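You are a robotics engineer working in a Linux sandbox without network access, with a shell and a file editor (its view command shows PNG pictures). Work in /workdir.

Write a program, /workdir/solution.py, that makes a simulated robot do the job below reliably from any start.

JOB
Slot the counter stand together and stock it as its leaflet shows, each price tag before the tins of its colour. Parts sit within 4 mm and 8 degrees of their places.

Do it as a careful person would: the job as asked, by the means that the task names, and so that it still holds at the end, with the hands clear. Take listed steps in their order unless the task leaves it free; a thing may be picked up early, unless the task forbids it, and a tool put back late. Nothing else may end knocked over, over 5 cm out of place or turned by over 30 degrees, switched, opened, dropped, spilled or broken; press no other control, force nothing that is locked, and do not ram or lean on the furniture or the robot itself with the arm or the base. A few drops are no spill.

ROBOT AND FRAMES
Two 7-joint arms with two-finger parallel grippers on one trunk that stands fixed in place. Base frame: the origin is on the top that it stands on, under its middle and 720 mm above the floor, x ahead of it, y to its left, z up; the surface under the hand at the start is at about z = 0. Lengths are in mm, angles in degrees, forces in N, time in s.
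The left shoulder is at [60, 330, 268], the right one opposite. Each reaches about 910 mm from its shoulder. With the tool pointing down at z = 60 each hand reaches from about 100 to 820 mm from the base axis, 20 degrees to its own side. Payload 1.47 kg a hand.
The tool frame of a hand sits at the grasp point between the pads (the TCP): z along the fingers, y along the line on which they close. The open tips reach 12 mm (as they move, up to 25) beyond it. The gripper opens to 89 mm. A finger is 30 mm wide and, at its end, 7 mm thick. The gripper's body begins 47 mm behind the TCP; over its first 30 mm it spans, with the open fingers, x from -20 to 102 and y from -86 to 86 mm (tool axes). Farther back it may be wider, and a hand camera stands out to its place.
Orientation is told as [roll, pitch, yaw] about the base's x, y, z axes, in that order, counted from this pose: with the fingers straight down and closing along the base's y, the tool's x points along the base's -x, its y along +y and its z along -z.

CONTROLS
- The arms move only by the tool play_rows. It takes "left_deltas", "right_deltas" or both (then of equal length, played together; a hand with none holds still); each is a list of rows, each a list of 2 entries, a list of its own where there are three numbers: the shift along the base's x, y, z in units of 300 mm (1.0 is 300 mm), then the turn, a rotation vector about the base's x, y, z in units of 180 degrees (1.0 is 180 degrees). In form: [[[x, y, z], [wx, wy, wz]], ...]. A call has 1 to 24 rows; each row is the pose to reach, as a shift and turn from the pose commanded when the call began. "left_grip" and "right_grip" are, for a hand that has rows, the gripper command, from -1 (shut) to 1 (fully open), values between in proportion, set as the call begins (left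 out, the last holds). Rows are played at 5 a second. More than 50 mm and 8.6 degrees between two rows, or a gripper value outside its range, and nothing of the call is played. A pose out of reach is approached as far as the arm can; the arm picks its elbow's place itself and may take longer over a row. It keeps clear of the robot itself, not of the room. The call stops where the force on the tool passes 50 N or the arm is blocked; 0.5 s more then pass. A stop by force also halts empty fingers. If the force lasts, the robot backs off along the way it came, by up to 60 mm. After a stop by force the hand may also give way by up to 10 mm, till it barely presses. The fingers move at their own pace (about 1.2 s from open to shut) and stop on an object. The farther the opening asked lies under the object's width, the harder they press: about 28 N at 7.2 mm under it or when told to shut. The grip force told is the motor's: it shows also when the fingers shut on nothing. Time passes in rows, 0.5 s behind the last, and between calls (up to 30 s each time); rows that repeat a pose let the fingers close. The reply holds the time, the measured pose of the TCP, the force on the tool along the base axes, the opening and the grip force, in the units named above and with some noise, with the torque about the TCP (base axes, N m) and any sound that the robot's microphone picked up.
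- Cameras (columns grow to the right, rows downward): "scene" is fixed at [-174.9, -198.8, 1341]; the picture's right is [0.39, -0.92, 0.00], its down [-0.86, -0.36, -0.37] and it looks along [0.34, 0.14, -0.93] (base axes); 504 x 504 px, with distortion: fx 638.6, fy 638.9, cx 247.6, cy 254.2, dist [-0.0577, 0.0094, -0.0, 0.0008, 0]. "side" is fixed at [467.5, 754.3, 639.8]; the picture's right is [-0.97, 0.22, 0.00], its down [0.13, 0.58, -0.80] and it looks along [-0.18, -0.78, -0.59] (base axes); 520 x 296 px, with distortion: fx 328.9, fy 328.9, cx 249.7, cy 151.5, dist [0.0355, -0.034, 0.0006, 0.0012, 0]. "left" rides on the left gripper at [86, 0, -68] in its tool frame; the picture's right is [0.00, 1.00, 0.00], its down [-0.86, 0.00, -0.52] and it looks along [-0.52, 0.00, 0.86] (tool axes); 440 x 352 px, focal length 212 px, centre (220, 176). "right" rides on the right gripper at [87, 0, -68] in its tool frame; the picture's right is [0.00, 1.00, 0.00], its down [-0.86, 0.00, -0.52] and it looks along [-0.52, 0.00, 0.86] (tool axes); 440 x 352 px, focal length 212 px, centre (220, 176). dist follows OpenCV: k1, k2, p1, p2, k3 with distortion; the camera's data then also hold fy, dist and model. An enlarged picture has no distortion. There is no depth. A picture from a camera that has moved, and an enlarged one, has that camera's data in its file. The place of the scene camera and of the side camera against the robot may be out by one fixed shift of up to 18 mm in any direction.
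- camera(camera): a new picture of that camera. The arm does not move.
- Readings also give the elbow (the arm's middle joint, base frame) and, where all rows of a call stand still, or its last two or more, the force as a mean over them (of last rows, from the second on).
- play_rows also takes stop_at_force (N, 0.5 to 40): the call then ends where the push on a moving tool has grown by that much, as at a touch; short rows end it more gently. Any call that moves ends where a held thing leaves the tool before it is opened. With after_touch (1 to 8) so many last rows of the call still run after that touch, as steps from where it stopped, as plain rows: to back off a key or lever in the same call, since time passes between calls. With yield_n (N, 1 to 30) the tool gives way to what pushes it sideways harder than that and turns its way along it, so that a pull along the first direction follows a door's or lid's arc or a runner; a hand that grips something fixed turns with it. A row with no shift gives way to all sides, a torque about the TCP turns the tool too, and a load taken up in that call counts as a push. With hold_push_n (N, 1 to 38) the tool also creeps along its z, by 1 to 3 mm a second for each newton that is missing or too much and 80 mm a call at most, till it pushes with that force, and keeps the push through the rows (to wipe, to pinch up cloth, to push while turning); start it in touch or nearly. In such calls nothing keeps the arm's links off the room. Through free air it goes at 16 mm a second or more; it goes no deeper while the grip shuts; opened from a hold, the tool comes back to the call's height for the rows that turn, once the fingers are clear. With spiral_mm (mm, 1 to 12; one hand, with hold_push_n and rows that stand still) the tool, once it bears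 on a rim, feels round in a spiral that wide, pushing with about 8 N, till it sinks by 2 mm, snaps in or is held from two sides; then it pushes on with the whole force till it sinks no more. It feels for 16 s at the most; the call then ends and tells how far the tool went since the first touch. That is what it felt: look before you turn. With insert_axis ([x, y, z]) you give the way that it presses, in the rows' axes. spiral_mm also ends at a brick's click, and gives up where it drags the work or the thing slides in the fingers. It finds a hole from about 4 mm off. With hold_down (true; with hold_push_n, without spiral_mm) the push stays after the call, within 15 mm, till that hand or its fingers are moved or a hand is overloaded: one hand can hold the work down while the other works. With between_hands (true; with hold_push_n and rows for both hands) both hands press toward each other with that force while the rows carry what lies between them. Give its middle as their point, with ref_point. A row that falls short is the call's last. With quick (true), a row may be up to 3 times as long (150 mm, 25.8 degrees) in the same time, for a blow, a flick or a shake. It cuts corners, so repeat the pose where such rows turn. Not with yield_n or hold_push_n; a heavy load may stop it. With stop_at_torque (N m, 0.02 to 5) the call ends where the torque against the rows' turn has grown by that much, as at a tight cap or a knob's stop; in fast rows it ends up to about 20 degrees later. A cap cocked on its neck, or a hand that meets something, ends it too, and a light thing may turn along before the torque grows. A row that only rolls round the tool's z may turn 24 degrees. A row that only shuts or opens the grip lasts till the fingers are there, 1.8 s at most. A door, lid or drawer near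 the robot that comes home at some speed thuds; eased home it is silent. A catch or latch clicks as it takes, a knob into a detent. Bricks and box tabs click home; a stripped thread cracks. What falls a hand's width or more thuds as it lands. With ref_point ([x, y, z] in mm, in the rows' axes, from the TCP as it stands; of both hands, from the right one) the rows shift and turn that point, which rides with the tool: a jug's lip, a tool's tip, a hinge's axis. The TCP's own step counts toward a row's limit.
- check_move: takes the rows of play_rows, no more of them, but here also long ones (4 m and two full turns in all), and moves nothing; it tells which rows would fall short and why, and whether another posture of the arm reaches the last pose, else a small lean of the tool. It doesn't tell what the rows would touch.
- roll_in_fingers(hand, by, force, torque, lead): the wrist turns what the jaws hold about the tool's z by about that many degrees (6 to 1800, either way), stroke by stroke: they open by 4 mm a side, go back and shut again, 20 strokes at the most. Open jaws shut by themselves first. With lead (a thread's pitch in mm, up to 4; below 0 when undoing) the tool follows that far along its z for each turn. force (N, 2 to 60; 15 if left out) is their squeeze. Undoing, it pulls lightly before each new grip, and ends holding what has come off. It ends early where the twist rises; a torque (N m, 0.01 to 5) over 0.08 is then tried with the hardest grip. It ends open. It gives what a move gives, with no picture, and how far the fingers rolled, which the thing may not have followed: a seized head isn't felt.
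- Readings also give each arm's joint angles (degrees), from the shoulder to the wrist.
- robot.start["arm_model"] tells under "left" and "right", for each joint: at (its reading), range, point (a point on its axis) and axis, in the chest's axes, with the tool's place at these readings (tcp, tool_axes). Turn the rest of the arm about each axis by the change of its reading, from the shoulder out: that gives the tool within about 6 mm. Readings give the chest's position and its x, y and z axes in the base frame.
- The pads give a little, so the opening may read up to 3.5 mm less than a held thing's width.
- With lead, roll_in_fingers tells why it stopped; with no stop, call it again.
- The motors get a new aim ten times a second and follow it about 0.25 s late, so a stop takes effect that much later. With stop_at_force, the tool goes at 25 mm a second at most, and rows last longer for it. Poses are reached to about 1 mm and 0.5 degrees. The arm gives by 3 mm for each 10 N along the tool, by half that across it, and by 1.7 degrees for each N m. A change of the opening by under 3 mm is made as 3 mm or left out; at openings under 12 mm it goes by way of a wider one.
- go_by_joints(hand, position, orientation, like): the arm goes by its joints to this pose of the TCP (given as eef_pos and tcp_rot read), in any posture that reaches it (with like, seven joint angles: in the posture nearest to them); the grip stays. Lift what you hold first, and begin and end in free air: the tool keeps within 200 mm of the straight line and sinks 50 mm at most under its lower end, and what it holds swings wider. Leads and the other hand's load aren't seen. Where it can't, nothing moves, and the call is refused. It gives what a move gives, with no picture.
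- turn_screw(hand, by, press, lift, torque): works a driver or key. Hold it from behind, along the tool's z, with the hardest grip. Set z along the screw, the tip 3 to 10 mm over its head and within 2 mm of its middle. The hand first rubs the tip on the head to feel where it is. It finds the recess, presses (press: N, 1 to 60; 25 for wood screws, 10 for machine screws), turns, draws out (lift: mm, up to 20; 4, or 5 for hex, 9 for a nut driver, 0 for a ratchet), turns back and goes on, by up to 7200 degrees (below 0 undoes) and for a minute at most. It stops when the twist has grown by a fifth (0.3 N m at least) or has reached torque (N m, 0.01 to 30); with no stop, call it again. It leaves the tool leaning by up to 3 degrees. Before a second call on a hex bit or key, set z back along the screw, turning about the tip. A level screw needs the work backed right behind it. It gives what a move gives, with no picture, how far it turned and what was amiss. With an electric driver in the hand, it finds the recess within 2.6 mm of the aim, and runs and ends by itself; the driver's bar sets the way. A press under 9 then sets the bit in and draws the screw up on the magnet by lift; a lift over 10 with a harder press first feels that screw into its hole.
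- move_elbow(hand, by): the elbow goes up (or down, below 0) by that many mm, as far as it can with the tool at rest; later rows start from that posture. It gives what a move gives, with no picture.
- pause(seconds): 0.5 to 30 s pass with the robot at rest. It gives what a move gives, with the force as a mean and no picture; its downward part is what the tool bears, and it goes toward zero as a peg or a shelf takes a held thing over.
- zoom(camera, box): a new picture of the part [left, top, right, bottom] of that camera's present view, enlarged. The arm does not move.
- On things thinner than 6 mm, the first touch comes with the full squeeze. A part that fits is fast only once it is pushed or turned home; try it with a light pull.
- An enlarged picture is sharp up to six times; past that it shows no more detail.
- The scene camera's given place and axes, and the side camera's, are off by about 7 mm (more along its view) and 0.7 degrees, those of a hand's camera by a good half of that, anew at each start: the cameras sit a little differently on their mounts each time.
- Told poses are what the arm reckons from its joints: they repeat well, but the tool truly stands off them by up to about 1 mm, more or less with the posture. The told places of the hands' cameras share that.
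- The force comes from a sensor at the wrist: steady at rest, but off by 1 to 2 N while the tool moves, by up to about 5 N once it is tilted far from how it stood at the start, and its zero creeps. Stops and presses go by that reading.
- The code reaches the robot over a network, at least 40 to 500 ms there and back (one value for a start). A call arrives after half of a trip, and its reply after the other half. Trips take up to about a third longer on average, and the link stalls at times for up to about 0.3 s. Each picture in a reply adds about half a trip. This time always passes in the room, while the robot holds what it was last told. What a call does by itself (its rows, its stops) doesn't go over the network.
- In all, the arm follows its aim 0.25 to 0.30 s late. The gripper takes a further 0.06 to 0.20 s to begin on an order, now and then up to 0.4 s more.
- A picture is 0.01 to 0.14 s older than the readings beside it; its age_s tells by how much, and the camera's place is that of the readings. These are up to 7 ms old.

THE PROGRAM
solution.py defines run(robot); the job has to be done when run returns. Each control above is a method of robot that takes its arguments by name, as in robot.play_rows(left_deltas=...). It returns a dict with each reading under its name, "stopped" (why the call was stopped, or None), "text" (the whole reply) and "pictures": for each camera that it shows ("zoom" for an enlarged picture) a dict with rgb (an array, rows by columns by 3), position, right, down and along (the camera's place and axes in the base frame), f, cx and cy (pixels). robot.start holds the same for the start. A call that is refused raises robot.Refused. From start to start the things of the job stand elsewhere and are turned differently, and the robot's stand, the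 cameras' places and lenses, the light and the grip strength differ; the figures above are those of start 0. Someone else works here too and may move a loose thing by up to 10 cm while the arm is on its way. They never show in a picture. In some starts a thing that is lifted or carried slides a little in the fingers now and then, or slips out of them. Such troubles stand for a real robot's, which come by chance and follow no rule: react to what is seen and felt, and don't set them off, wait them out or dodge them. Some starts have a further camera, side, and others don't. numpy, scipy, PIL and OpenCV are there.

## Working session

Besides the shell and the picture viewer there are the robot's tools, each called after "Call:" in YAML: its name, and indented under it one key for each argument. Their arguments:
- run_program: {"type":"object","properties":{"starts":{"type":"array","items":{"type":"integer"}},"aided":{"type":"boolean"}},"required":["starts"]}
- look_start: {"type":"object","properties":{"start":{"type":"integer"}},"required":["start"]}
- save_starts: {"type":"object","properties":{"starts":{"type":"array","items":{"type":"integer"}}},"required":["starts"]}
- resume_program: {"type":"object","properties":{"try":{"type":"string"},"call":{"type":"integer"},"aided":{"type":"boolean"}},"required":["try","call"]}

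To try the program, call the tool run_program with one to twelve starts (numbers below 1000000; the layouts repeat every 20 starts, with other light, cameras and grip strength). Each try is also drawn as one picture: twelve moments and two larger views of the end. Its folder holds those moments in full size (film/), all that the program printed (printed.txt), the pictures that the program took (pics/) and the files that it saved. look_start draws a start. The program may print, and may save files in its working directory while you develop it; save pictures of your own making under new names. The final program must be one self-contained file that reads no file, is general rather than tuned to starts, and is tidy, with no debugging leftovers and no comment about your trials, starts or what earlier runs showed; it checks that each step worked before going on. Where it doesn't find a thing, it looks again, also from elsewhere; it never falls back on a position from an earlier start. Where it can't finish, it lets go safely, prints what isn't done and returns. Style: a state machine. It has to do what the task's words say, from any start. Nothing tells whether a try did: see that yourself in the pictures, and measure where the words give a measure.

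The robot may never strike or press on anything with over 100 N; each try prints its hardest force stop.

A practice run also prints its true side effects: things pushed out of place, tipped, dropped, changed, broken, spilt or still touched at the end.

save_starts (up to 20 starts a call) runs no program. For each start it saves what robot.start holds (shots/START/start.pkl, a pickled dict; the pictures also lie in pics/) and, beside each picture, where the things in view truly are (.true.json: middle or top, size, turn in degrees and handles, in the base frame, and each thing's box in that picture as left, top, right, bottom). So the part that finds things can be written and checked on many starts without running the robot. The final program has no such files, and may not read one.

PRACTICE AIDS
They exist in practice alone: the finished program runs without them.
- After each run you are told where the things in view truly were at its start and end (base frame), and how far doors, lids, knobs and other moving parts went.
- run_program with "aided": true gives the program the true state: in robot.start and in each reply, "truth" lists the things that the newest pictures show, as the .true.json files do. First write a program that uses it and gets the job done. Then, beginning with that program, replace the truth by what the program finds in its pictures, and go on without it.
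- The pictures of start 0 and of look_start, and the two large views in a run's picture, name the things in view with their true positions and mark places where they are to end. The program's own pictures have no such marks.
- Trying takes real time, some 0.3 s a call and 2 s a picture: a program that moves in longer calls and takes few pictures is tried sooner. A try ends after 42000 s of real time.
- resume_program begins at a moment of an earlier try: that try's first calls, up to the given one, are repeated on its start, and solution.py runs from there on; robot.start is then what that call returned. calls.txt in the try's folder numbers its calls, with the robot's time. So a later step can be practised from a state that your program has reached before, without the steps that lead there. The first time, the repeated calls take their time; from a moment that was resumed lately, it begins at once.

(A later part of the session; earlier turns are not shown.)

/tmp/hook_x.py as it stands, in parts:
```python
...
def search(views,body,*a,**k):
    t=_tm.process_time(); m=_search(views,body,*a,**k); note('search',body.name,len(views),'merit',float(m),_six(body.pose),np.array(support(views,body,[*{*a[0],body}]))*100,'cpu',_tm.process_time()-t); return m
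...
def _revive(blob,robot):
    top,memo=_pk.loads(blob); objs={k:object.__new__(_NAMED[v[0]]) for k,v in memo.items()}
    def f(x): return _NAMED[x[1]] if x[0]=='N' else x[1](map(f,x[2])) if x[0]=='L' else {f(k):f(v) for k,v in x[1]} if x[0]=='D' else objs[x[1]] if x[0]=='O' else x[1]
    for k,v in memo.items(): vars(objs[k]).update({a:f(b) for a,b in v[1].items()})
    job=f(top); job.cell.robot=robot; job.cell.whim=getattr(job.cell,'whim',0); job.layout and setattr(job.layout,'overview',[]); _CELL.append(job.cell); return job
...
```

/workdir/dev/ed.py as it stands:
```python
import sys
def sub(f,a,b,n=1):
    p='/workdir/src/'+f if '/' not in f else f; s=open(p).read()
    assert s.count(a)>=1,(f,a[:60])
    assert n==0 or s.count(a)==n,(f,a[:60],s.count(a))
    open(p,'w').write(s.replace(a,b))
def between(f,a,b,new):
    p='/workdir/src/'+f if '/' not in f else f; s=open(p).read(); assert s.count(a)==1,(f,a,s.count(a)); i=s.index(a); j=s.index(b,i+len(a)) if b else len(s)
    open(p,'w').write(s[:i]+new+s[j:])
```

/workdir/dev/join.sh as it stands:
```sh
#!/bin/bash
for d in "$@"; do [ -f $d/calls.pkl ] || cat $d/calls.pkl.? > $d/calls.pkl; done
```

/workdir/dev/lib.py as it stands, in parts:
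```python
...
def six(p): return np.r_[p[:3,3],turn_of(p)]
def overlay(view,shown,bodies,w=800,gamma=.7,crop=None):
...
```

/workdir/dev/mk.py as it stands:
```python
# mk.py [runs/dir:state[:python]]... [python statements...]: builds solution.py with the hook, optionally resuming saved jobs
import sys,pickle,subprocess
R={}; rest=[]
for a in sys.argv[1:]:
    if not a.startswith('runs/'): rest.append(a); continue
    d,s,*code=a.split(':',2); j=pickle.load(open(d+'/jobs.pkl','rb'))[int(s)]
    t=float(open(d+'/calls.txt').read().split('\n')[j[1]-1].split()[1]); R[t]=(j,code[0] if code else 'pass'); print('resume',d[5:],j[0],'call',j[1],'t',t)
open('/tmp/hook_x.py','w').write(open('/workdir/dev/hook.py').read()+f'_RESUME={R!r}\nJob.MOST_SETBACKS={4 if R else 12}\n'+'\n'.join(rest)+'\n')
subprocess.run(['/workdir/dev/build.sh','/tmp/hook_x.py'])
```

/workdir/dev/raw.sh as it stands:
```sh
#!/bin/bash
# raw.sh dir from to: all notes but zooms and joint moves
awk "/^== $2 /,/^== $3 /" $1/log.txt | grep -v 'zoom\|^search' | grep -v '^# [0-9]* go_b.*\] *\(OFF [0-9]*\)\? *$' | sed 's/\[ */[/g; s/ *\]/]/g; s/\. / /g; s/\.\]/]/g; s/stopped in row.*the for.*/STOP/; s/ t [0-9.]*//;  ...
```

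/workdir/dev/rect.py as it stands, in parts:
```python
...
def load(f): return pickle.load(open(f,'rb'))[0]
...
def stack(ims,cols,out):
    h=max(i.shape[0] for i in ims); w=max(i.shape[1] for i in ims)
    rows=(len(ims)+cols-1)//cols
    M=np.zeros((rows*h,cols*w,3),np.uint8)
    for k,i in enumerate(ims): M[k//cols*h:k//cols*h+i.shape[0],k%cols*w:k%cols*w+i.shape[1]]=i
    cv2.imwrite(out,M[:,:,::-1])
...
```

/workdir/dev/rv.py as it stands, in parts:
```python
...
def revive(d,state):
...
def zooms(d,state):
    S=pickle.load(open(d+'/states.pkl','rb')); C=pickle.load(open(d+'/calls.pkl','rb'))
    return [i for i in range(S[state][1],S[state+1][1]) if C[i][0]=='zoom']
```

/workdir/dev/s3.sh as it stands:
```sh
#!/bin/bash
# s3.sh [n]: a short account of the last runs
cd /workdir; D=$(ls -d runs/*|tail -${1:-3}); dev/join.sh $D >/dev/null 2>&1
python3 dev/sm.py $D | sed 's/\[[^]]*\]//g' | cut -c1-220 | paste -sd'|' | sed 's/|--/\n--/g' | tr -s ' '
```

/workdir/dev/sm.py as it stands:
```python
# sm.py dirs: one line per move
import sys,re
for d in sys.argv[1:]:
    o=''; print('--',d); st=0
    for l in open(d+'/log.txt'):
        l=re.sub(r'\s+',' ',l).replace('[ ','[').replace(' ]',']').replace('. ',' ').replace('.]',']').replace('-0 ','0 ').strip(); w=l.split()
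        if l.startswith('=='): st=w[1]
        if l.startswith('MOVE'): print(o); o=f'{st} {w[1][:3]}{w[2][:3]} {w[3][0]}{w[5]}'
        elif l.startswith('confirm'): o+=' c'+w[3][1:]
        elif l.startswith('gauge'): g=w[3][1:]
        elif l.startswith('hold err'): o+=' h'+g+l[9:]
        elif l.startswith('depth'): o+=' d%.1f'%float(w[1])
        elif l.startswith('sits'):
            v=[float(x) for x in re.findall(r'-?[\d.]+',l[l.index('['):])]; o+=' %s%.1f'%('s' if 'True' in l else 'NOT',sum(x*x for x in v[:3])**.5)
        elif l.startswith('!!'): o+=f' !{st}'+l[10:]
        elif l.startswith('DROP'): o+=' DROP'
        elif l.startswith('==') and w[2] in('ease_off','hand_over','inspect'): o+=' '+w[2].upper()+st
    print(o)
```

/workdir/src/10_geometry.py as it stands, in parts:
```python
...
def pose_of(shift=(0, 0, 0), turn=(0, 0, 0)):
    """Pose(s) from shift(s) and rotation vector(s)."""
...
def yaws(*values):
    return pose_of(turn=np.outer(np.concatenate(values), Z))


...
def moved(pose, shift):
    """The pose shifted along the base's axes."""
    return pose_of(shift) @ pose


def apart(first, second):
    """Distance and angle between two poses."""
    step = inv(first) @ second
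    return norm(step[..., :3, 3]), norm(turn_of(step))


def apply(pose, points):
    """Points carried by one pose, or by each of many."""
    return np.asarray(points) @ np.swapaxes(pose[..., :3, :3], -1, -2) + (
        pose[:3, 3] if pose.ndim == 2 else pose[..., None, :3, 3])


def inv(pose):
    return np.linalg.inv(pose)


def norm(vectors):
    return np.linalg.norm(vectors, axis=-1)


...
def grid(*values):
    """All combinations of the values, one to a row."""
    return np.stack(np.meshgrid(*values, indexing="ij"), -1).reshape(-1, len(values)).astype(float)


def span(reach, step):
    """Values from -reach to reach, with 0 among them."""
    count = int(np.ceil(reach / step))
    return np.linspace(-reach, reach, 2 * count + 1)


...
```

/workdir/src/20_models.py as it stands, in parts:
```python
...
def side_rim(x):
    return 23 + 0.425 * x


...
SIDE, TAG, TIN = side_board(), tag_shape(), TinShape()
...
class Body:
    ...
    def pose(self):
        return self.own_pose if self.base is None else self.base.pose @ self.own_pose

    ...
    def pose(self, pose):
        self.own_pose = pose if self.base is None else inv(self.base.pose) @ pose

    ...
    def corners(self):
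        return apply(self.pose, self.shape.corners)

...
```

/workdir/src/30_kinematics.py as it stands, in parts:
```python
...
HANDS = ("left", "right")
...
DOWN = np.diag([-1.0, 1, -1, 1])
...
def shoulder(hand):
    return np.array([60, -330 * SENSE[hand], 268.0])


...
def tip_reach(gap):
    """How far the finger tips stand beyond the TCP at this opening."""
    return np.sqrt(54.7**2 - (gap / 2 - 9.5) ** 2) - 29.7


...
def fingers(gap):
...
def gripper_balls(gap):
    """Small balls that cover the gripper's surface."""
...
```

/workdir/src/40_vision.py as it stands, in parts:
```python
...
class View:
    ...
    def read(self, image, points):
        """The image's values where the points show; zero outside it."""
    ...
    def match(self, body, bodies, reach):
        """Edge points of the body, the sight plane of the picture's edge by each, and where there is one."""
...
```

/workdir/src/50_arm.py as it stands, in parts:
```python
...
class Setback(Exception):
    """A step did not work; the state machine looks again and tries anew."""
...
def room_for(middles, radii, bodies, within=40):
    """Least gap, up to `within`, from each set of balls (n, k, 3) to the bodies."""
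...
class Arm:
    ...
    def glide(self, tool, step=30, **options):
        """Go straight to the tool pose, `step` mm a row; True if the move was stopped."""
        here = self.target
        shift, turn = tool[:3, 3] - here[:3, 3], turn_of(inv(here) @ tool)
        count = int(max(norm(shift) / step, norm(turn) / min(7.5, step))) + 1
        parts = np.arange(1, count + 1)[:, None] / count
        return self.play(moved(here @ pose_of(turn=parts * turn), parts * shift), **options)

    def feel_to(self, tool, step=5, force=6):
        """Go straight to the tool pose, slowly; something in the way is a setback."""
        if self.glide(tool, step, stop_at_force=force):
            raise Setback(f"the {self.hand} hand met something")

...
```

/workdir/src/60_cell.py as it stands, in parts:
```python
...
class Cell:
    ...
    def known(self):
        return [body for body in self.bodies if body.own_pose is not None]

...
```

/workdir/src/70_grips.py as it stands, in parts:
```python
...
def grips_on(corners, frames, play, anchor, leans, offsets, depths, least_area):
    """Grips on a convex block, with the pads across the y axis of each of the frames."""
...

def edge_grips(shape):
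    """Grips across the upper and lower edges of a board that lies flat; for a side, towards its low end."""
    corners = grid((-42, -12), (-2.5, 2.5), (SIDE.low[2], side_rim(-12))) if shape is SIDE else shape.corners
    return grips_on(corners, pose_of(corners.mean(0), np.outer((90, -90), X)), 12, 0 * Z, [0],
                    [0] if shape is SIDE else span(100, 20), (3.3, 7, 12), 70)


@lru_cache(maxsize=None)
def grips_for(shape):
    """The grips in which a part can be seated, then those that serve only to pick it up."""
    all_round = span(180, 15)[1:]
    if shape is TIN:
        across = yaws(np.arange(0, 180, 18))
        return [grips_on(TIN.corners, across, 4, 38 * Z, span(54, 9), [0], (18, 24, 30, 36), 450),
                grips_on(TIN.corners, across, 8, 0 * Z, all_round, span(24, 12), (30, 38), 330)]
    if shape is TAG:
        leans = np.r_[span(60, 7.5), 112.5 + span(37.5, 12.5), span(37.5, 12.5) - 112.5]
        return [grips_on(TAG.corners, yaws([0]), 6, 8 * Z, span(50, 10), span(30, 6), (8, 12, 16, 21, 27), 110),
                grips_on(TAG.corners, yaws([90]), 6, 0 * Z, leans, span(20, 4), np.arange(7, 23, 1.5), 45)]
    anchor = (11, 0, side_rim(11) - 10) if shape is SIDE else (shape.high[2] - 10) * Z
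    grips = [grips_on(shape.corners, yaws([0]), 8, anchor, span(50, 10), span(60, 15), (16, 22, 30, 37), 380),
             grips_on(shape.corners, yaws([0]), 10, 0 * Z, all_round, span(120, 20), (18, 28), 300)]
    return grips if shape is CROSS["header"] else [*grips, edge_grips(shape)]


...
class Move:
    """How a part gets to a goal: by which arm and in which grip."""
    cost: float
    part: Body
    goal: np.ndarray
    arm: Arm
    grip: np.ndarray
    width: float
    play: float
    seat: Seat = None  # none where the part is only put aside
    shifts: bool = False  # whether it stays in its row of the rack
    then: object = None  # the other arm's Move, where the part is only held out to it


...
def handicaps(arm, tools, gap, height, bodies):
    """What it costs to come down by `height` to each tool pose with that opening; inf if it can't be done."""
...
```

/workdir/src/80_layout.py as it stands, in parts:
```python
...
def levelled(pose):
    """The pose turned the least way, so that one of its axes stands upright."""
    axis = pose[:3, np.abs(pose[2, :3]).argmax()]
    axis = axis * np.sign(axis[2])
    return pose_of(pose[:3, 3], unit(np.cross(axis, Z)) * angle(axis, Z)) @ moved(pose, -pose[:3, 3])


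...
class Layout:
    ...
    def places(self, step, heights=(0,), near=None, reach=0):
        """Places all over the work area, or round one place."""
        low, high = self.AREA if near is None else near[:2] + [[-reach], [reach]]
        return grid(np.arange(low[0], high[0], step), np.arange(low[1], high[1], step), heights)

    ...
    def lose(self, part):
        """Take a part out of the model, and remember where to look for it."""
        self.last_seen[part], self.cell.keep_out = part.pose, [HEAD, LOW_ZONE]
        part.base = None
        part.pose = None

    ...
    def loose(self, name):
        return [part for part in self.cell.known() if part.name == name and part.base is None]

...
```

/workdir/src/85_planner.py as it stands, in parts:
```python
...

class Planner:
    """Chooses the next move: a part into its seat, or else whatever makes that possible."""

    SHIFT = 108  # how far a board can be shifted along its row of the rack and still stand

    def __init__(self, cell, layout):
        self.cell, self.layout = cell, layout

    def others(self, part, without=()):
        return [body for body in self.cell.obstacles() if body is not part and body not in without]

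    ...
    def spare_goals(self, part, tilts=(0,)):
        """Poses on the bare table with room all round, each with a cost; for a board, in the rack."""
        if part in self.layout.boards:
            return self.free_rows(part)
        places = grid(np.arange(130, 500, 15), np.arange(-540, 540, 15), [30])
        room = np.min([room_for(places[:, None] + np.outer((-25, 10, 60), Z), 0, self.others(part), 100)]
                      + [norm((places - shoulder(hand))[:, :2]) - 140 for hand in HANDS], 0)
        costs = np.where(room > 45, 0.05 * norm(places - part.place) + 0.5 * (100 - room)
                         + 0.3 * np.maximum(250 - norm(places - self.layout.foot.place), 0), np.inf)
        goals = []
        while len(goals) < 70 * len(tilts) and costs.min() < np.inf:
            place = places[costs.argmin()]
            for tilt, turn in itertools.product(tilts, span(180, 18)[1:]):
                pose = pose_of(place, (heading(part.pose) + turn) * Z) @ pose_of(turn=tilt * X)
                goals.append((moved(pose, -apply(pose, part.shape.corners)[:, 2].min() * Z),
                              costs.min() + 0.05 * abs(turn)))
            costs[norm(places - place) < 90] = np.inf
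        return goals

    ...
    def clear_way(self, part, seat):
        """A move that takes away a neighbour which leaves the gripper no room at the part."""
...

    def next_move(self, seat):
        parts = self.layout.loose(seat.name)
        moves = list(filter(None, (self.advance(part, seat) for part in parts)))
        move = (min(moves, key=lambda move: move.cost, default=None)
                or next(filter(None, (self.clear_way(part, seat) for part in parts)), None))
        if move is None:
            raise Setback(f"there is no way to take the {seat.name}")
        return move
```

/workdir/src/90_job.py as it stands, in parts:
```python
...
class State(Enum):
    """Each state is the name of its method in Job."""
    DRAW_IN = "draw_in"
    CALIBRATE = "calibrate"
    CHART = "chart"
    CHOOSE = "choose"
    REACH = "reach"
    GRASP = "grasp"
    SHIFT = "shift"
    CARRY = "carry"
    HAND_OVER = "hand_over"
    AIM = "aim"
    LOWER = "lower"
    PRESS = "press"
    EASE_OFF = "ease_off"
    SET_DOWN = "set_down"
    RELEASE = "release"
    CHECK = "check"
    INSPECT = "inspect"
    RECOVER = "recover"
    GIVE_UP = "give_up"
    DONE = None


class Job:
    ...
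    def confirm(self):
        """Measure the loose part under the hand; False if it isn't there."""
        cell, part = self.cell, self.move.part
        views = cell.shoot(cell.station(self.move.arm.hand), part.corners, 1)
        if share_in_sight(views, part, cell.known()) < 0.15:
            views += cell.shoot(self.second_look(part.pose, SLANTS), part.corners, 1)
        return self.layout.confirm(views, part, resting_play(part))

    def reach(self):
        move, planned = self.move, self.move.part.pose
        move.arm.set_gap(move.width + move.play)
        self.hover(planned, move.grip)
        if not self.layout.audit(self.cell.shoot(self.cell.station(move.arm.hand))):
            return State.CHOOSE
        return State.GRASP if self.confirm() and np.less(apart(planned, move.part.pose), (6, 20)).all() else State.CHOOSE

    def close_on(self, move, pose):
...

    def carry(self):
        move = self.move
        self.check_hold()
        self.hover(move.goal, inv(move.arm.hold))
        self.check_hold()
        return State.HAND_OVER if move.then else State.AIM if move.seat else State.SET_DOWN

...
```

Call:
run_program:
  starts: [92,93,95]

```text
start 92: the program ran to its end; ended at 1452 s after 797 calls; force stops 0; side effects: none; picture: runs/040_start92/film.png
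truly, at the start (base frame, mm): stand foot middle [334.0, -34.0, 27.0], turned -1.0 degrees; sloping side board middle [316.0, 281.0, 65.0], turned -95.0 degrees; sloping side board middle [360.0, 277.0, 65.0], turned -95.0 degrees; low front board middle [228.0, 289.0, 28.0], turned -95.0 degrees; middle board middle [272.0, 285.0, 32.0], turned -95.0 degrees; header board middle [404.0, 273.0, 86.0], turned -95.0 degrees; strawberry price tag middle [202.0, -337.0, 26.0], turned -93.0 degrees; strawberry wafer tin middle [273.0, -265.0, 52.0], turned -93.0 degrees; strawberry wafer tin middle [343.0, -345.0, 52.0], turned -93.0 degrees; pandan price tag middle [210.0, -185.0, 26.0], turned -93.0 degrees; pandan wafer tin middle [255.0, -339.0, 52.0], turned 164.0 degrees; pandan wafer tin middle [352.0, -194.0, 52.0], turned -93.0 degrees; vanilla price tag middle [206.0, -261.0, 26.0], turned -93.0 degrees; vanilla wafer tin middle [277.0, -189.0, 52.0], turned -93.0 degrees; vanilla wafer tin middle [348.0, -269.0, 52.0], turned -93.0 degrees; strawberry wafer multipack middle [501.0, -406.0, 257.0], turned 87.0 degrees
truly, at the end (base frame, mm): stand foot middle [334.0, -35.0, 27.0], turned -1.0 degrees; sloping side board middle [237.0, 119.0, 8.0], turned 3.0 degrees; sloping side board middle [229.0, -34.0, 69.0], turned 89.0 degrees; low front board middle [228.0, 289.0, 28.0], turned -95.0 degrees; middle board middle [272.0, 286.0, 32.0], turned -95.0 degrees; header board middle [414.0, 383.0, 86.0], turned -95.0 degrees; strawberry price tag middle [202.0, -337.0, 26.0], turned -93.0 degrees; strawberry wafer tin middle [273.0, -265.0, 52.0], turned -93.0 degrees; strawberry wafer tin middle [343.0, -345.0, 52.0], turned -93.0 degrees; pandan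 price tag middle [210.0, -185.0, 26.0], turned -93.0 degrees; pandan wafer tin middle [255.0, -339.0, 52.0], turned 164.0 degrees; pandan wafer tin middle [352.0, -194.0, 52.0], turned -93.0 degrees; vanilla price tag middle [206.0, -261.0, 26.0], turned -93.0 degrees; vanilla wafer tin middle [277.0, -189.0, 52.0], turned -93.0 degrees; vanilla wafer tin middle [348.0, -269.0, 52.0], turned -93.0 degrees; strawberry wafer multipack middle [501.0, -406.0, 257.0], turned 87.0 degrees
truly, parts that move: cardboard liner flap turns from 0 (shut) to 93 (open) degrees: 93 at the start, 93 to 93 on the way, 93 at the end
Setback: the left arm did not keep to its way.
Setback: the side board slipped out of the fingers.
Setback: there is no way to take the side board.
Setback: there is no way to take the side board.
Setback: there is no way to take the side board.
Setback: there is no way to take the side board.
Setback: there is no way to take the side board.
Setback: there is no way to take the side board.
Setback: there is no way to take the side board.
Setback: there is no way to take the side board.
Setback: there is no way to take the side board.
Setback: there is no way to take the side board.
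Not done: side board, header board, middle board, front board, strawberry tag, pandan tag, vanilla tag, strawberry tin, pandan tin, vanilla tin, strawberry tin, pandan tin, vanilla tin

start 93: the program ran to its end; ended at 2017 s after 898 calls; force stops 0; side effects: none; picture: runs/040_start93/film.png
truly, at the start (base frame, mm): stand foot middle [266.0, 106.0, 27.0], turned -147.0 degrees; sloping side board middle [317.0, 396.0, 65.0], turned -90.0 degrees; sloping side board middle [361.0, 396.0, 65.0], turned -90.0 degrees; low front board middle [229.0, 396.0, 28.0], turned -90.0 degrees; middle board middle [273.0, 396.0, 32.0], turned -90.0 degrees; header board middle [405.0, 395.0, 86.0], turned -90.0 degrees; strawberry price tag middle [213.0, -258.0, 26.0], turned -88.0 degrees; strawberry wafer tin middle [277.0, -180.0, 52.0], turned -88.0 degrees; strawberry wafer tin middle [354.0, -254.0, 52.0], turned -88.0 degrees; pandan price tag middle [208.0, -106.0, 26.0], turned -88.0 degrees; pandan wafer tin middle [279.0, -256.0, 52.0], turned -88.0 degrees; pandan wafer tin middle [350.0, -102.0, 52.0], turned -88.0 degrees; vanilla price tag middle [210.0, -182.0, 26.0], turned -88.0 degrees; vanilla wafer tin middle [275.0, -104.0, 52.0], turned -88.0 degrees; vanilla wafer tin middle [352.0, -178.0, 52.0], turned -88.0 degrees; strawberry wafer multipack middle [501.0, -306.0, 257.0], turned 87.0 degrees
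truly, at the end (base frame, mm): stand foot middle [266.0, 106.0, 27.0], turned -147.0 degrees; sloping side board middle [353.0, 162.0, 69.0], turned -57.0 degrees; sloping side board middle [176.0, 49.0, 69.0], turned -58.0 degrees; low front board middle [230.0, 161.0, 48.0], turned -148.0 degrees; middle board middle [265.0, 105.0, 74.0], turned -147.0 degrees; header board middle [300.0, 49.0, 138.0], turned -147.0 degrees; strawberry price tag middle [284.0, 196.0, 60.0], turned -148.0 degrees; strawberry wafer tin middle [335.0, 111.0, 93.0], turned -145.0 degrees; strawberry wafer tin middle [301.0, 168.0, 60.0], turned -128.0 degrees; pandan price tag middle [231.0, 162.0, 60.0], turned -148.0 degrees; pandan wafer tin middle [249.0, 134.0, 60.0], turned -164.0 degrees; pandan wafer tin middle [284.0, 78.0, 93.0], turned 178.0 degrees; vanilla price tag middle [178.0, 128.0, 60.0], turned -147.0 degrees; vanilla wafer tin middle [231.0, 43.0, 93.0], turned -146.0 degrees; vanilla wafer tin middle [196.0, 100.0, 60.0], turned -146.0 degrees; left full carton flap middle [234.0, -605.0, 402.0], turned to 243.0 degrees (shut 0.0, open 190.0)
truly, parts that move: cardboard liner flap turns from 0 (shut) to 93 (open) degrees: 93 at the start, 93 to 93 on the way, 93 at the end; left full carton flap turns from 0 (shut) to 190 (open) degrees: 243 at the start, 243 to 243 on the way, 243 at the end
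The stand is built and stocked.

start 95: the program ran to its end; ended at 1512 s after 788 calls; force stops 0; side effects: none; picture: runs/040_start95/film.png
truly, at the start (base frame, mm): stand foot middle [281.0, 3.0, 27.0], turned 174.0 degrees; sloping side board middle [315.0, 290.0, 65.0], turned -90.0 degrees; sloping side board middle [359.0, 290.0, 65.0], turned -90.0 degrees; low front board middle [227.0, 290.0, 28.0], turned -90.0 degrees; middle board middle [271.0, 290.0, 32.0], turned -90.0 degrees; header board middle [403.0, 290.0, 86.0], turned -90.0 degrees; strawberry price tag middle [220.0, -356.0, 26.0], turned -90.0 degrees; strawberry wafer tin middle [274.0, -273.0, 52.0], turned 51.0 degrees; strawberry wafer tin middle [362.0, -356.0, 52.0], turned -90.0 degrees; pandan price tag middle [220.0, -204.0, 26.0], turned -90.0 degrees; pandan wafer tin middle [287.0, -356.0, 52.0], turned -90.0 degrees; pandan wafer tin middle [362.0, -204.0, 52.0], turned -90.0 degrees; vanilla price tag middle [220.0, -280.0, 26.0], turned -90.0 degrees; vanilla wafer tin middle [287.0, -204.0, 52.0], turned -90.0 degrees; vanilla wafer tin middle [362.0, -280.0, 52.0], turned -90.0 degrees; strawberry wafer multipack middle [501.0, -406.0, 257.0], turned 87.0 degrees
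truly, at the end (base frame, mm): stand foot middle [281.0, 3.0, 27.0], turned 173.0 degrees; sloping side board middle [385.0, -9.0, 69.0], turned -96.0 degrees; sloping side board middle [176.0, 14.0, 69.0], turned -97.0 degrees; low front board middle [288.0, 68.0, 48.0], turned 174.0 degrees; middle board middle [280.0, 2.0, 74.0], turned 174.0 degrees; header board middle [273.0, -63.0, 138.0], turned 174.0 degrees; strawberry price tag middle [349.0, 61.0, 60.0], turned 173.0 degrees; strawberry wafer tin middle [340.0, -38.0, 93.0], turned -46.0 degrees; strawberry wafer tin middle [346.0, 28.0, 60.0], turned -169.0 degrees; pandan price tag middle [288.0, 68.0, 60.0], turned -6.0 degrees; pandan wafer tin middle [285.0, 35.0, 60.0], turned -168.0 degrees; pandan wafer tin middle [276.0, -31.0, 93.0], turned 173.0 degrees; vanilla price tag middle [228.0, 75.0, 60.0], turned 174.0 degrees; vanilla wafer tin middle [214.0, -24.0, 93.0], turned 173.0 degrees; vanilla wafer tin middle [224.0, 42.0, 60.0], turned 174.0 degrees; left full carton flap middle [234.0, -705.0, 402.0], turned to 243.0 degrees (shut 0.0, open 190.0)
truly, parts that move: left full carton flap turns from 0 (shut) to 190 (open) degrees: 243 at the start, 243 to 243 on the way, 243 at the end; cardboard liner flap turns from 0 (shut) to 93 (open) degrees: 93 at the start, 93 to 93 on the way, 93 at the end
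The stand is built and stocked.
```

```bash
cd /workdir; dev/s3.sh
```

```text
-- runs/040_start92| c.65 c.61 c.63 c.67 c.68 c.46|3 sidboa l28 c.68 !6 the left arm did not keep to its way !7 the side board slipped out of the fingers INSPECT9 c.78|10 heaboa l76 c.52 d0.1 c.56 c.78|17 sidboa l51 c.68 h.78 d1.1 NOT5.1 c.79|26 sidboa l28 c.80 h.70 d-0.6 s0.7 c.79 !34 there is no way to take the side board INSPECT36 s0.7 c.79 !37 there is no way to take the side board INSPECT39 s0.7 c.75 !40 there is no way to take the side board INSPECT42 s
-- runs/040_start93| c.61 c.61 c.59 c.61 c.63 c.51|3 sidboa l28 c.70 h.67 d0.2 s0.5|12 heaboa l76 c.52 d0.3 c.46|19 sidboa l51 c.68 h.76 d-0.2 s0.1|28 heaboa l25 c.54 h.51 d-0.4 s0.5|37 midboa r45 c.63 h.61 EASE_OFF43 h.62 d0.6 s0.8|49 froboa l85 c.56 h.57 d0.7 s2.4|58 pantin r34 c.68 d-0.7 c.55|65 strtag l37 c.83 h.68 d0.5 s0.7|74 vantin l34 c.66 d-0.0 c.64|81 pantag r29 c.77 h.64 d0.6 s0.7|90 vantag r72 c.76 h.65 d1.5 s1.4|99 strtin l65 c.75 h.54 d3.0 EASE_OFF106 h.53 d3.1 EASE_OFF110 h.56 d0.3 s1.9|116 pantin r139 c.88 h.77 d-0.6 s0.5|125 vantin l77 c.50 h.40 d1.9 s2.5|134 strtin r68 c.70 h.65 d0.2 s1.0|143 pantin r73 c.66 h.62 d0.2 s0.9|152 vantin r75 c.69 h.62 d0.1 s0.5 INSPECT162 s2.3 s0.9 NOT11.8 s1.9 s0.8 s1.1 s0.9 s0.9 s1.8 s0.5 s1.1 s1.0 s0.9 s0.4 s1.9
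-- runs/040_start95| c.62 c.60 c.55 c.64 c.64 c.49|3 sidboa l28 c.70 h.71 d0.1 s0.3|12 heaboa l76 c.57 d-0.1 c.46|19 sidboa l51 c.69 h.76 d-0.2 s0.2|28 heaboa l25 c.49 h.51 d0.6 s0.7|37 midboa r36 c.54 h.64 d0.0 s0.4|46 froboa r61 c.60 h.65 d0.6 s0.9|55 strtag r58 c.76 h.65 d0.5 s0.7|64 pantag r124 c.82 h.75 d0.6 s0.7|73 strtin l36 c.74 d-0.0 c.76|80 vantag l35 c.80 h.67 d0.6 s0.7|89 strtin l67 c.68 h.40 d1.8 s2.1|98 pantin l71 c.77 h.39 d-0.2 s0.7|107 vantin l79 c.65 h.37 d1.1 s0.8|116 strtin l70 c.71 h.60 d0.2 s0.4|125 pantin l85 c.80 h.51 d0.6 s0.5|134 vantin l83 c.74 h.62 d0.6 s0.5 INSPECT144 s1.5 s0.8 s0.6 s0.4 s0.6 s0.8 s0.4 s1.3 s1.3 s0.9 s1.3 s0.5 s0.4 s0.6
```

```bash
cd /workdir; dev/raw.sh runs/040_start92 5 10 | cut -c1-170 | tail -12; cat > /tmp/v.py <<'E'
exec(open('/workdir/dev/rv.py').read())
d='runs/040_start92'
job,cell,lay,V=revive(d,35); z=zooms(d,34); print(z)
part=lay.loose('side board')[0]; print(six(part.pose), part.corners[:,2].round(1))
stack([overlay(V[k],[part],cell.known(),450) for k in z[:6]],3,'my/m.png')
E
python3 /tmp/v.py
```

```text
# 130 l [314.5 270.5 85.6] [0.1 0.1 84.9] F [0.6 -0.2 -0.1] gap 4.80 
# 131 l [315 270.2 116.1] [0.1 0.1 84.9] F [0.2 -0.2 -0.5] gap 4.80 
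# 132 l [314.5 269.6 140.8] [0.1 0.1 84.9] F [0.3 0 -0.6] gap 4.80 
== 6 carry side board
# 138 go_b l [256.1 4.4 179.4] [-0.2 0 -111.3] F [-1.4 -1.3 -0.5] gap 0.00 OFF 26 stopped (left hand): the held thing left the tool; the comma
!! SETBACK the left arm did not keep to its way
== 7 recover side board
!! SETBACK the side board slipped out of the fingers
== 8 recover side board
# 139 l [257.8 5.8 239.5] [-0.2 0.1 -111.2] F [0.3 -0.1 -0.1] gap 0.00 
== 9 inspect 
== 10 choose 
[386, 393]
[237.2  118.79   7.64 -84.74   0.01   3.21] [15.3 10.4  4.9 -0.1  4.9 -0.1  9.1  4.2]
```

View /workdir/my/m.png

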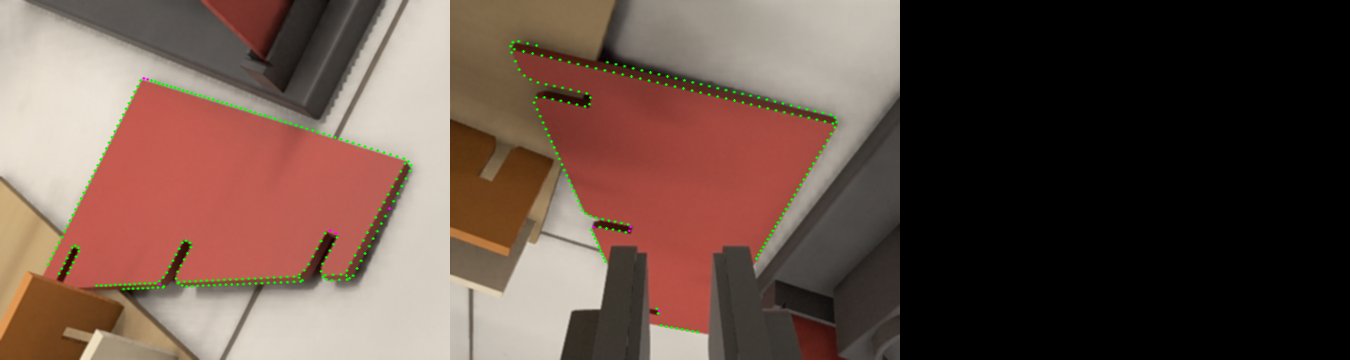

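```bash
cd /workdir; cat > /tmp/v.py <<'E'
exec(open('/workdir/dev/rv.py').read())
d='runs/040_start92'
job=_revive(pickle.load(open(d+'/jobs.pkl','rb'))[35][2],None); cell,lay,pl=job.cell,job.layout,job.planner
part=lay.loose('side board')[0]; bodies=pl.others(part)
g=grips_for(SIDE)[2]; print(g.width,g.play,len(g.poses), tip_reach(g.width), tip_reach(g.width+g.play))
T=part.pose@g.poses; gap=g.width+g.play
for t in T:
    if t[2,2]<0:
        print(six(t@DOWN),'lowest',apply(t,fingers(round(gap)).corners)[:,2].min().round(1),{b.name[:6]:round(float(room_for(apply(t[None],gripper_balls(round(gap))[0]),gripper_balls(round(gap))[1],[b])[0]),1) for b in [*bodies,part] if room_for(apply(t[None],gripper_balls(round(gap))[0]),gripper_balls(round(gap))[1],[b])[0]<15},[handicaps(a,t[None],gap,70,[*bodies,part]) for a in cell.arms.values()])
E
python3 /tmp/v.py; sed -n '/^def tip_reach/,/^def arm_balls/p' src/30_kinematics.py; grep -n "^def \|^[A-Z_]* =" src/30_kinematics.py | cut -c1-110
```

```text
74.9 12 12 17.32007549972671 13.189246904090073
[211.42  96.37  21.81   5.26   0.01   3.21] lowest 4.2 {'stand ': -5.1, 'board ': 14.2, 'side b': 5.6, 'front ': 10.8} [array([inf]), array([inf])]
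[211.4   96.71  18.13   5.26   0.01   3.21] lowest 0.5 {'stand ': -5.4, 'board ': 12.2, 'side b': 4.7, 'front ': 10.5} [array([inf]), array([inf])]
[211.37  97.17  13.15   5.26   0.01   3.21] lowest -4.5 {'stand ': -5.5, 'board ': 8.6, 'side b': 4.7, 'front ': 8.9} [array([inf]), array([inf])]
[ 211.42   96.37   21.81   -5.26   -0.01 -176.79] lowest 4.2 {'stand ': -5.1, 'board ': 14.2, 'side b': 5.6, 'front ': 10.8} [array([inf]), array([inf])]
[ 211.4    96.71   18.13   -5.26   -0.01 -176.79] lowest 0.5 {'stand ': -5.4, 'board ': 12.2, 'side b': 4.7, 'front ': 10.5} [array([inf]), array([inf])]
[ 211.37   97.17   13.15   -5.26   -0.01 -176.79] lowest -4.5 {'stand ': -5.5, 'board ': 8.6, 'side b': 4.7, 'front ': 8.9} [array([inf]), array([inf])]
def tip_reach(gap):
    """How far the finger tips stand beyond the TCP at this opening."""
    return np.sqrt(54.7**2 - (gap / 2 - 9.5) ** 2) - 29.7


HOUSING = Shape([Solid(np.vstack([grid((-20, 31), (-46, 46), [-44]), grid((-23, 34), (-52, 52), [-58]),
                                  grid((-38, 38), (-46, 46), [-150])])),
                 box((-55, -28), (-18, 18), (-118, -78))], step=6)
CAMERA_CASE = Shape([slab([(72, -78), (95, -64), (108, -84), (85, -97)], (-15, 15)),
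                     slab([(34, -112), (34, -124), (84, -92), (79, -82)], (-6, 6))], step=6)


@lru_cache(maxsize=None)
def fingers(gap):
    tip, inner = tip_reach(gap), gap / 2
    knuckle_y = np.interp(gap, (0, 45, 89), (51, 70, 85))
    knuckle_z = np.interp(gap, (0, 22, 67, 89), (-33, -37, -53, -63))
    plate = [(-16, tip - 39), (-16, tip - 3), (-13, tip), (13, tip), (16, tip - 3), (16, tip - 39)]
    joint = [(inner + 2, tip - 39), (inner + 15, tip - 40), (inner + 16, tip - 50),
             (inner / 2 + 22, -48), (inner / 2 + 8, -48)]
    knuckle = [(inner + 14, tip - 42), (knuckle_y, knuckle_z), (knuckle_y, knuckle_z - 6),
               (48, knuckle_z - 26), (inner + 14, -48)]
    solids = []
    for side in (-1, 1):
        solids += [slab(plate, (side * inner, side * (inner + 6))),
                   box((-8.3, 8.3), (side * (inner + 6), side * (inner + 12.5)), (tip - 40, tip - 7.5)),
                   Solid([(x, side * y, z) for y, z in joint for x in (-16, 16)]),
                   Solid([(x, side * y, z) for y, z in knuckle for x in (-8, 8)])]
    return Shape(solids, step=2.5)


@lru_cache(maxsize=None)
def gripper_balls(gap):
    """Small balls that cover the gripper's surface."""
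    middles, radii = [], []
    for shape, cell, radius in ((fingers(gap), 4, 0.5), (HOUSING, 9, 3), (CAMERA_CASE, 9, 4)):
        _, kept = np.unique(np.floor(shape.feelers / cell), axis=0, return_index=True)
        middles.append(shape.feelers[kept])
        radii.append(np.full(len(kept), radius))
    return np.vstack(middles), np.concatenate(radii)


3:HANDS = ("left", "right")
4:SENSE = {"left": -1, "right": 1}
5:DOWN = np.diag([-1.0, 1, -1, 1])
7:JOINTS_LOW = np.array([-150, -100, -1, 35, -110, 18, -160])
8:JOINTS_HIGH = np.array([150, 100, 1, 174, 110, 150, 160])
12:LINK_BALLS = {
25:def shoulder(hand):
29:def link_poses(hand, joints):
42:def arm_balls(hand, joints):
49:def wrist_reach(joints):
55:def in_range(joints):
60:def strides(start, end, careful):
69:def posture(hand, tools):
100:def tip_reach(gap):
105:HOUSING = Shape([Solid(np.vstack([grid((-20, 31), (-46, 46), [-44]), grid((-23, 34), (-52, 52), [-58]),
108:CAMERA_CASE = Shape([slab([(72, -78), (95, -64), (108, -84), (85, -97)], (-15, 15)),
113:def fingers(gap):
132:def gripper_balls(gap):
```

```bash
cd /workdir; python3 - <<'E'
import glob,re
for f in sorted(glob.glob('runs/*/log.txt')):
    L=open(f).read().split('\n')
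    if not any('draw_in' in l or 'calibrate' in l for l in L[:8]): continue
    picks=0; ev=[]; name=''; st=''
    for l in L:
        m=re.match(r'== \d+ (\w+) t (\S+) (.*)',l)
        if m:
            st=m[1]; name=m[3]
            if st=='grasp': picks+=1; t0=float(m[2])
        if 'left the tool' in l: ev.append(f'OUT#{picks}:{name[-6:]}:{st}:z'+re.search(r'\[([^\]]*)\]',l)[1].split()[2])
        if l.startswith('hold err'):
            v=[float(x) for x in re.search(r'\[([^\]]*)\]',l)[1].split()]
            if abs(v[2])>4 or abs(v[4])>3.5: ev.append(f'sl#{picks}:{name[-6:]}:{v[2]:.0f}/{v[4]:.0f}')
    if picks>3 or ev: print(f[5:-8].replace('start',''),picks,*ev[:7])
E
```

```text
012_0 10 sl#8: board:-5/0
013_20 4 OUT#4: board:carry:z327.4
013_23 10 sl#2: board:7/5 sl#8: board:10/-5 sl#8: board:21/2 sl#9: board:4/3
014_0 17
014_23 7
015_23 4 sl#3: board:8/0 sl#4: board:7/3
015_4 17
021_20 16
021_23 18 sl#5: board:-4/0 sl#8:an tag:-3/10
033_47 20
033_51 10 sl#4: board:-4/0 sl#6: board:-6/-4
033_54 19
036_41 21 sl#4: board:1/-5 sl#4: board:2/-8 sl#4: board:3/-11 sl#5: board:-10/-0 sl#5: board:-30/0 sl#5: board:-30/0 sl#5: board:-28/0
036_45 16
036_51 20 sl#7:ry tag:-9/0 sl#15:an tin:-5/0
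038_82 18 OUT#12:an tin:grasp:z129.
038_86 17 sl#1: board:-6/4 sl#3: board:-1/-4 sl#4: board:4/0 sl#6: board:5/0 OUT#12:an tin:grasp:z135.6 sl#15: board:-6/-0 sl#16: board:5/-1
038_87 21 sl#10:la tag:-0/6 sl#13:la tin:-6/-0 OUT#15:la tin:grasp:z129.9 OUT#19:la tin:carry:z208.9
039_88 19
039_89 21 sl#1: board:-20/0 sl#5: board:1/6 sl#7: board:13/14 sl#8: board:12/9
039_90 22
040_92 4 OUT#1: board:carry:z179.4
040_93 17
040_95 16
```

```bash
cd /workdir; cat > /tmp/e.py <<'E'
exec(open('/workdir/dev/ed.py').read())
between('70_grips.py','def edge_grips(shape):','@lru_cache(maxsize=None)\ndef grips_for','''def edge_grips(shape):
    """Sets of grips across the upper and lower edges of a board that lies flat; for a side, towards its low end."""
    blocks = [grid((x - 30, x), (-2.5, 2.5), (SIDE.low[2], side_rim(x))) for x in (-12, -31, -50)]
    return [grips_on(corners, pose_of(corners.mean(0), np.outer((90, -90), X)), 10, 0 * Z, [0],
                     [0] if shape is SIDE else span(80, 20), (3.3, 7, 12), 70)
            for corners in (blocks if shape is SIDE else [shape.corners])]


''')
sub('70_grips.py','[*grips, edge_grips(shape)]','grips + edge_grips(shape)')
E
python3 /tmp/e.py; cat > /tmp/v.py <<'E'
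exec(open('/workdir/dev/rv.py').read())
d='runs/040_start92'
job=_revive(pickle.load(open(d+'/jobs.pkl','rb'))[35][2],None); cell,lay,pl=job.cell,job.layout,job.planner
t=time.time(); m=pl.next_move(job.seats[1]); print(time.time()-t,m.cost,m.arm.hand,six(m.goal),six(m.grip),m.width,m.then and (six(m.then.grip@DOWN),m.then.seat and 1))
E
python3 /tmp/v.py; python3 dev/mk.py runs/040_start92:34
```

```text
3.2158617973327637 289.0083356298305 left [ 250.   -120.    220.    -34.88   -3.22  170.57] [-65.   -19.96 -27.62 -90.     0.     0.  ] 58.75 (array([26.  ,  0.  , 27.05,  0.  ,  0.  ,  0.  ]), 1)
2689 solution.py
resume 040_start92 choose call 378 t 682.3
```

Call:
resume_program:
  try: "040_start92"
  call: 378

```text
start 92: the program ran to its end; ended at 820 s after 70 calls; force stops 0; side effects: none; picture: runs/041_start92/film.png
truly, at the start (base frame, mm): stand foot middle [334.0, -34.0, 27.0], turned -1.0 degrees; sloping side board middle [316.0, 281.0, 65.0], turned -95.0 degrees; sloping side board middle [360.0, 277.0, 65.0], turned -95.0 degrees; low front board middle [228.0, 289.0, 28.0], turned -95.0 degrees; middle board middle [272.0, 285.0, 32.0], turned -95.0 degrees; header board middle [404.0, 273.0, 86.0], turned -95.0 degrees; strawberry price tag middle [202.0, -337.0, 26.0], turned -93.0 degrees; strawberry wafer tin middle [273.0, -265.0, 52.0], turned -93.0 degrees; strawberry wafer tin middle [343.0, -345.0, 52.0], turned -93.0 degrees; pandan price tag middle [210.0, -185.0, 26.0], turned -93.0 degrees; pandan wafer tin middle [255.0, -339.0, 52.0], turned 164.0 degrees; pandan wafer tin middle [352.0, -194.0, 52.0], turned -93.0 degrees; vanilla price tag middle [206.0, -261.0, 26.0], turned -93.0 degrees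; vanilla wafer tin middle [277.0, -189.0, 52.0], turned -93.0 degrees; vanilla wafer tin middle [348.0, -269.0, 52.0], turned -93.0 degrees; strawberry wafer multipack middle [501.0, -406.0, 257.0], turned 87.0 degrees
truly, at the end (base frame, mm): stand foot middle [334.0, -35.0, 27.0], turned -1.0 degrees; sloping side board middle [439.0, -36.0, 69.0], turned 89.0 degrees; sloping side board middle [229.0, -34.0, 69.0], turned 89.0 degrees; low front board middle [228.0, 289.0, 28.0], turned -95.0 degrees; middle board middle [272.0, 286.0, 32.0], turned -95.0 degrees; header board middle [414.0, 383.0, 86.0], turned -95.0 degrees; strawberry price tag middle [202.0, -337.0, 26.0], turned -93.0 degrees; strawberry wafer tin middle [273.0, -265.0, 52.0], turned -93.0 degrees; strawberry wafer tin middle [343.0, -345.0, 52.0], turned -93.0 degrees; pandan price tag middle [210.0, -185.0, 26.0], turned -93.0 degrees; pandan wafer tin middle [255.0, -339.0, 52.0], turned 164.0 degrees; pandan wafer tin middle [352.0, -194.0, 52.0], turned -93.0 degrees; vanilla price tag middle [206.0, -261.0, 26.0], turned -93.0 degrees; vanilla wafer tin middle [277.0, -189.0, 52.0], turned -93.0 degrees; vanilla wafer tin middle [348.0, -269.0, 52.0], turned -93.0 degrees; counter stand leaflet middle [610.0, 124.0, 133.0], turned -96.0 degrees
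truly, parts that move: cardboard liner flap turns from 0 (shut) to 93 (open) degrees: 93 at the start, 93 to 93 on the way, 93 at the end
```

```bash
cd /workdir; dev/s3.sh 1; D=$(ls -d runs/*|tail -1); dev/raw.sh $D 0 9 | cut -c1-130 | head -50
```

```text
-- runs/041_start92| c.79|0 sidboa l288 c.79 HAND_OVER4 h.80 d0.4 s0.7
== 0 choose 
 study side board 0.76 [-1 -0.1 0.5 -0.1 0.2 0.1] [98 97 93]
 study side board 0.58 [2.1 -0 1.6 0.6 -0.5 -0.2] [60 95 92]
 confirm side board 0.79 [0 -0.2 0.1 -0 0.1 0] [99 98 93]
MOVE side board left cost 288 [237.2 118.9 7.8 -84.7 0 3.2] -> [250 -120 220 -34.9 -3.2 170.6] grip [-65 -20 -27.6 -90 0 180]
== 1 reach side board
# 16 l [330.1 109.6 117.2] [-9.2 -12.6 -161.5] F [0.3 -0.1 -0.4] gap 68.90 
 follow board rack 0.65 [-0.2 0.2 0 0 0 -0.2] [96 90 15]
 confirm side board 0.79 [-0.1 -0.1 -0.2 -0.1 -0.1 0.1] [96 96 29]
== 2 grasp side board
# 23 l [174.9 81.3 69.9] [-5.6 0 -176.8] F [0.1 0 -0.3] gap 68.40 
# 24 l [174.2 85.2 25.2] [-5.6 0 -176.8] F [0.1 -0.1 -0.2] gap 68.40 
# 25 l [174.2 85 25.5] [-5.5 0 -176.8] F [0.2 -0.1 0] gap 58.30 
# 26 l [174.4 84.9 55.9] [-5.5 -0.1 -176.8] F [0.1 -0.1 -0.9] gap 58.30 
# 27 l [174.5 85.3 185.4] [-5.5 -0.1 -176.8] F [0 0 -0.7] gap 58.30 
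== 3 carry side board
== 4 hand_over side board
# 30 l [319 -99.1 205.1] [-55 3.2 -9.6] F [0.2 0.1 -0.6] gap 58.30 
# 31 r [466 -54.6 356] [-16.8 -23.8 -159.2] F [0.5 -0.3 -0.2] gap 21.10 
 hand_over side board 0.73 [1 0.3 -0.3 -0.4 0.7 -0.1] [98 90 70]
# 43 r [216.4 -156.2 279.7] [-35.4 -2.6 170] F [0.6 -0.3 -0.6] gap 21.10 
# 44 r [222 -131.1 242.9] [-35.5 -2.6 170] F [0.7 -0.3 -0.1] gap 21.10 
# 45 r [222 -131.2 242.9] [-35.5 -2.7 169.9] F [0.7 -0.3 -0.1] gap 5.30 
# 46 l [319.1 -98.8 205.2] [-55.1 3.2 -9.5] F [0.2 0.2 -0.5] gap 68.40 
# 47 l [322.8 -62.1 230.6] [-55.1 3.2 -9.4] F [0.2 -0.1 -0.6] gap 68.40 
== 5 carry side board
== 6 aim side board
# 54 r [438.5 -9.9 120.2] [-0.2 -0.1 89.4] F [0.6 -0.3 -0.3] gap 4.80 
 gauge side board 0.80 2
hold err [-0.2 -0.2 0.2 -0.1 -0.1 0]
== 7 lower side board
# 61 r [439 -9.5 113.5] [0.2 0.2 89.4] F [0.5 -0.2 -0.4] gap 4.80 
# 62 r [439.2 -9.1 105.2] [0.2 0.2 89.4] F [0.5 -1 2.3] gap 4.80 
== 8 press side board
# 63 r [439.4 -9.8 96.6] [0.3 0 89.2] F [0.6 -0.6 1.1] gap 4.80 STOP
depth 0.44
== 9 release side board
```

```bash
cd /workdir; cat > /tmp/e.py <<'E'
exec(open('/workdir/dev/ed.py').read())
sub('70_grips.py','''    then: object = None''','''    drags: bool = False  # whether it is not gripped, but drawn along under the fingertips
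    then: object = None''')
sub('85_planner.py','''    def next_move(self, seat):''','''    def drag(self, board):
        """A move that draws a fallen board straight to where there is more room round it."""
        if board not in self.layout.boards or abs(board.pose[2, 1]) < 0.75:
            return None
        bodies, feelers, flat = self.others(board), board.shape.feelers[::3], levelled(board.pose)
        steps = apply(yaws(np.arange(0, 360, 15)), np.outer(np.arange(0, 200, 8), X)).reshape(-1, 3)
        rooms = room_for(apply(moved(board.pose, steps + 2 * Z), feelers), 0, bodies).reshape(24, -1)
        free = np.minimum.accumulate(rooms > min(rooms[0, 0] - 1, 0), axis=1).ravel()
        ends = apply(moved(flat, steps + (3 - flat[2, 3]) * Z), feelers)
        gains = np.mean([table_room(end, bodies, 30) for end in np.swapaxes(ends[:, ::12, None], 0, 1)], 0)
        gains = np.where(free & (table_room(ends, [], 30) > -70), gains - gains[0] - 0.02 * norm(steps), 0)
        tools = pose_of(board.place + (tip_reach(0) + 16) * Z) @ yaws(np.arange(0, 360, 20)) @ DOWN
        for step, arm in itertools.product(steps[np.argsort(-gains)[:min((gains > 0).sum(), 20)]], self.cell.arms.values()):
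            costs = sum(handicaps(arm, moved(tools, share * step), 0, 70, bodies) for share in (0, 0.5, 1))
            if costs.min() < np.inf:
                return Move(costs.min(), board, moved(board.pose, step), arm, inv(board.pose) @ tools[costs.argmin()],
                            0, 0, drags=True)
        return None

    def next_move(self, seat):''')
sub('85_planner.py','''                or next(filter(None, (self.clear_way(part, seat) for part in parts)), None))''','''                or next(filter(None, (self.clear_way(part, seat) or self.drag(part) for part in parts)), None))''')
sub('85_planner.py','''class Planner:''','''def table_room(points, bodies, within):
    """Least gap, up to `within`, from each set of points to the bodies and to where a hand can't work."""
    edges = [norm((points - shoulder(hand))[..., :2]) - 140 for hand in HANDS] + [points[..., 0] - 30]
    return np.minimum(room_for(points, 0, bodies, within), np.min(edges, (0, -1)))


class Planner:''')
between('85_planner.py','''        room = np.min([room_for(places[:, None]''','''        costs = np.where(room > 45''','''        room = table_room(places[:, None] + np.outer((-25, 10, 60), Z), self.others(part), 100)
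''')
sub('90_job.py','''    SHIFT = "shift"
''','''    SHIFT = "shift"
    DRAG = "drag"
''')
sub('90_job.py','''        return State.GRASP if self.confirm() and np.less(apart(planned, move.part.pose), (6, 20)).all() else State.CHOOSE
''','''        if not self.confirm() or np.greater(apart(planned, move.part.pose), (6, 20)).any():
            return State.CHOOSE
        return State.DRAG if move.drags else State.GRASP
''')
sub('90_job.py','''    def carry(self):''','''    def drag(self):
        """Press the fingertips on a fallen board and draw it along; then it has to be looked for anew."""
        move, arm, part = self.move, self.move.arm, self.move.part
        arm.feel_to(part.pose @ move.grip)
        if not arm.glide(moved(arm.target, -22 * Z), 2, stop_at_force=4):
            raise Setback(f"the fingers missed the {part.name}")
        arm.glide(moved(arm.target, (move.goal - part.pose)[:3, 3] * [1, 1, 0]), 4, hold_push_n=6)
        arm.glide(moved(arm.target, 45 * Z), 10)
        part.pose, self.spot = move.goal, None
        self.layout.lose(part)
        return State.CHOOSE

    def carry(self):''')
E
python3 /tmp/e.py; cat > /tmp/v.py <<'E'
exec(open('/workdir/dev/rv.py').read())
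d='runs/040_start92'
job=_revive(pickle.load(open(d+'/jobs.pkl','rb'))[35][2],None); cell,lay,pl=job.cell,job.layout,job.planner
part=lay.loose('side board')[0]
t=time.time(); m=pl.drag(part); print(time.time()-t,m.cost,m.arm.hand,six(part.pose),six(m.goal))
E
python3 /tmp/v.py; python3 dev/mk.py runs/040_start92:34 '_adv=Planner.advance; Planner.advance=lambda s,p,*a: None if p.place[0]>230 else _adv(s,p,*a)'
```

```text
0.4569358825683594 0.0 left [237.2  118.79   7.64 -84.74   0.01   3.21] [237.2  134.79   7.64 -84.74   0.01   3.21]
2729 solution.py
resume 040_start92 choose call 378 t 682.3
```

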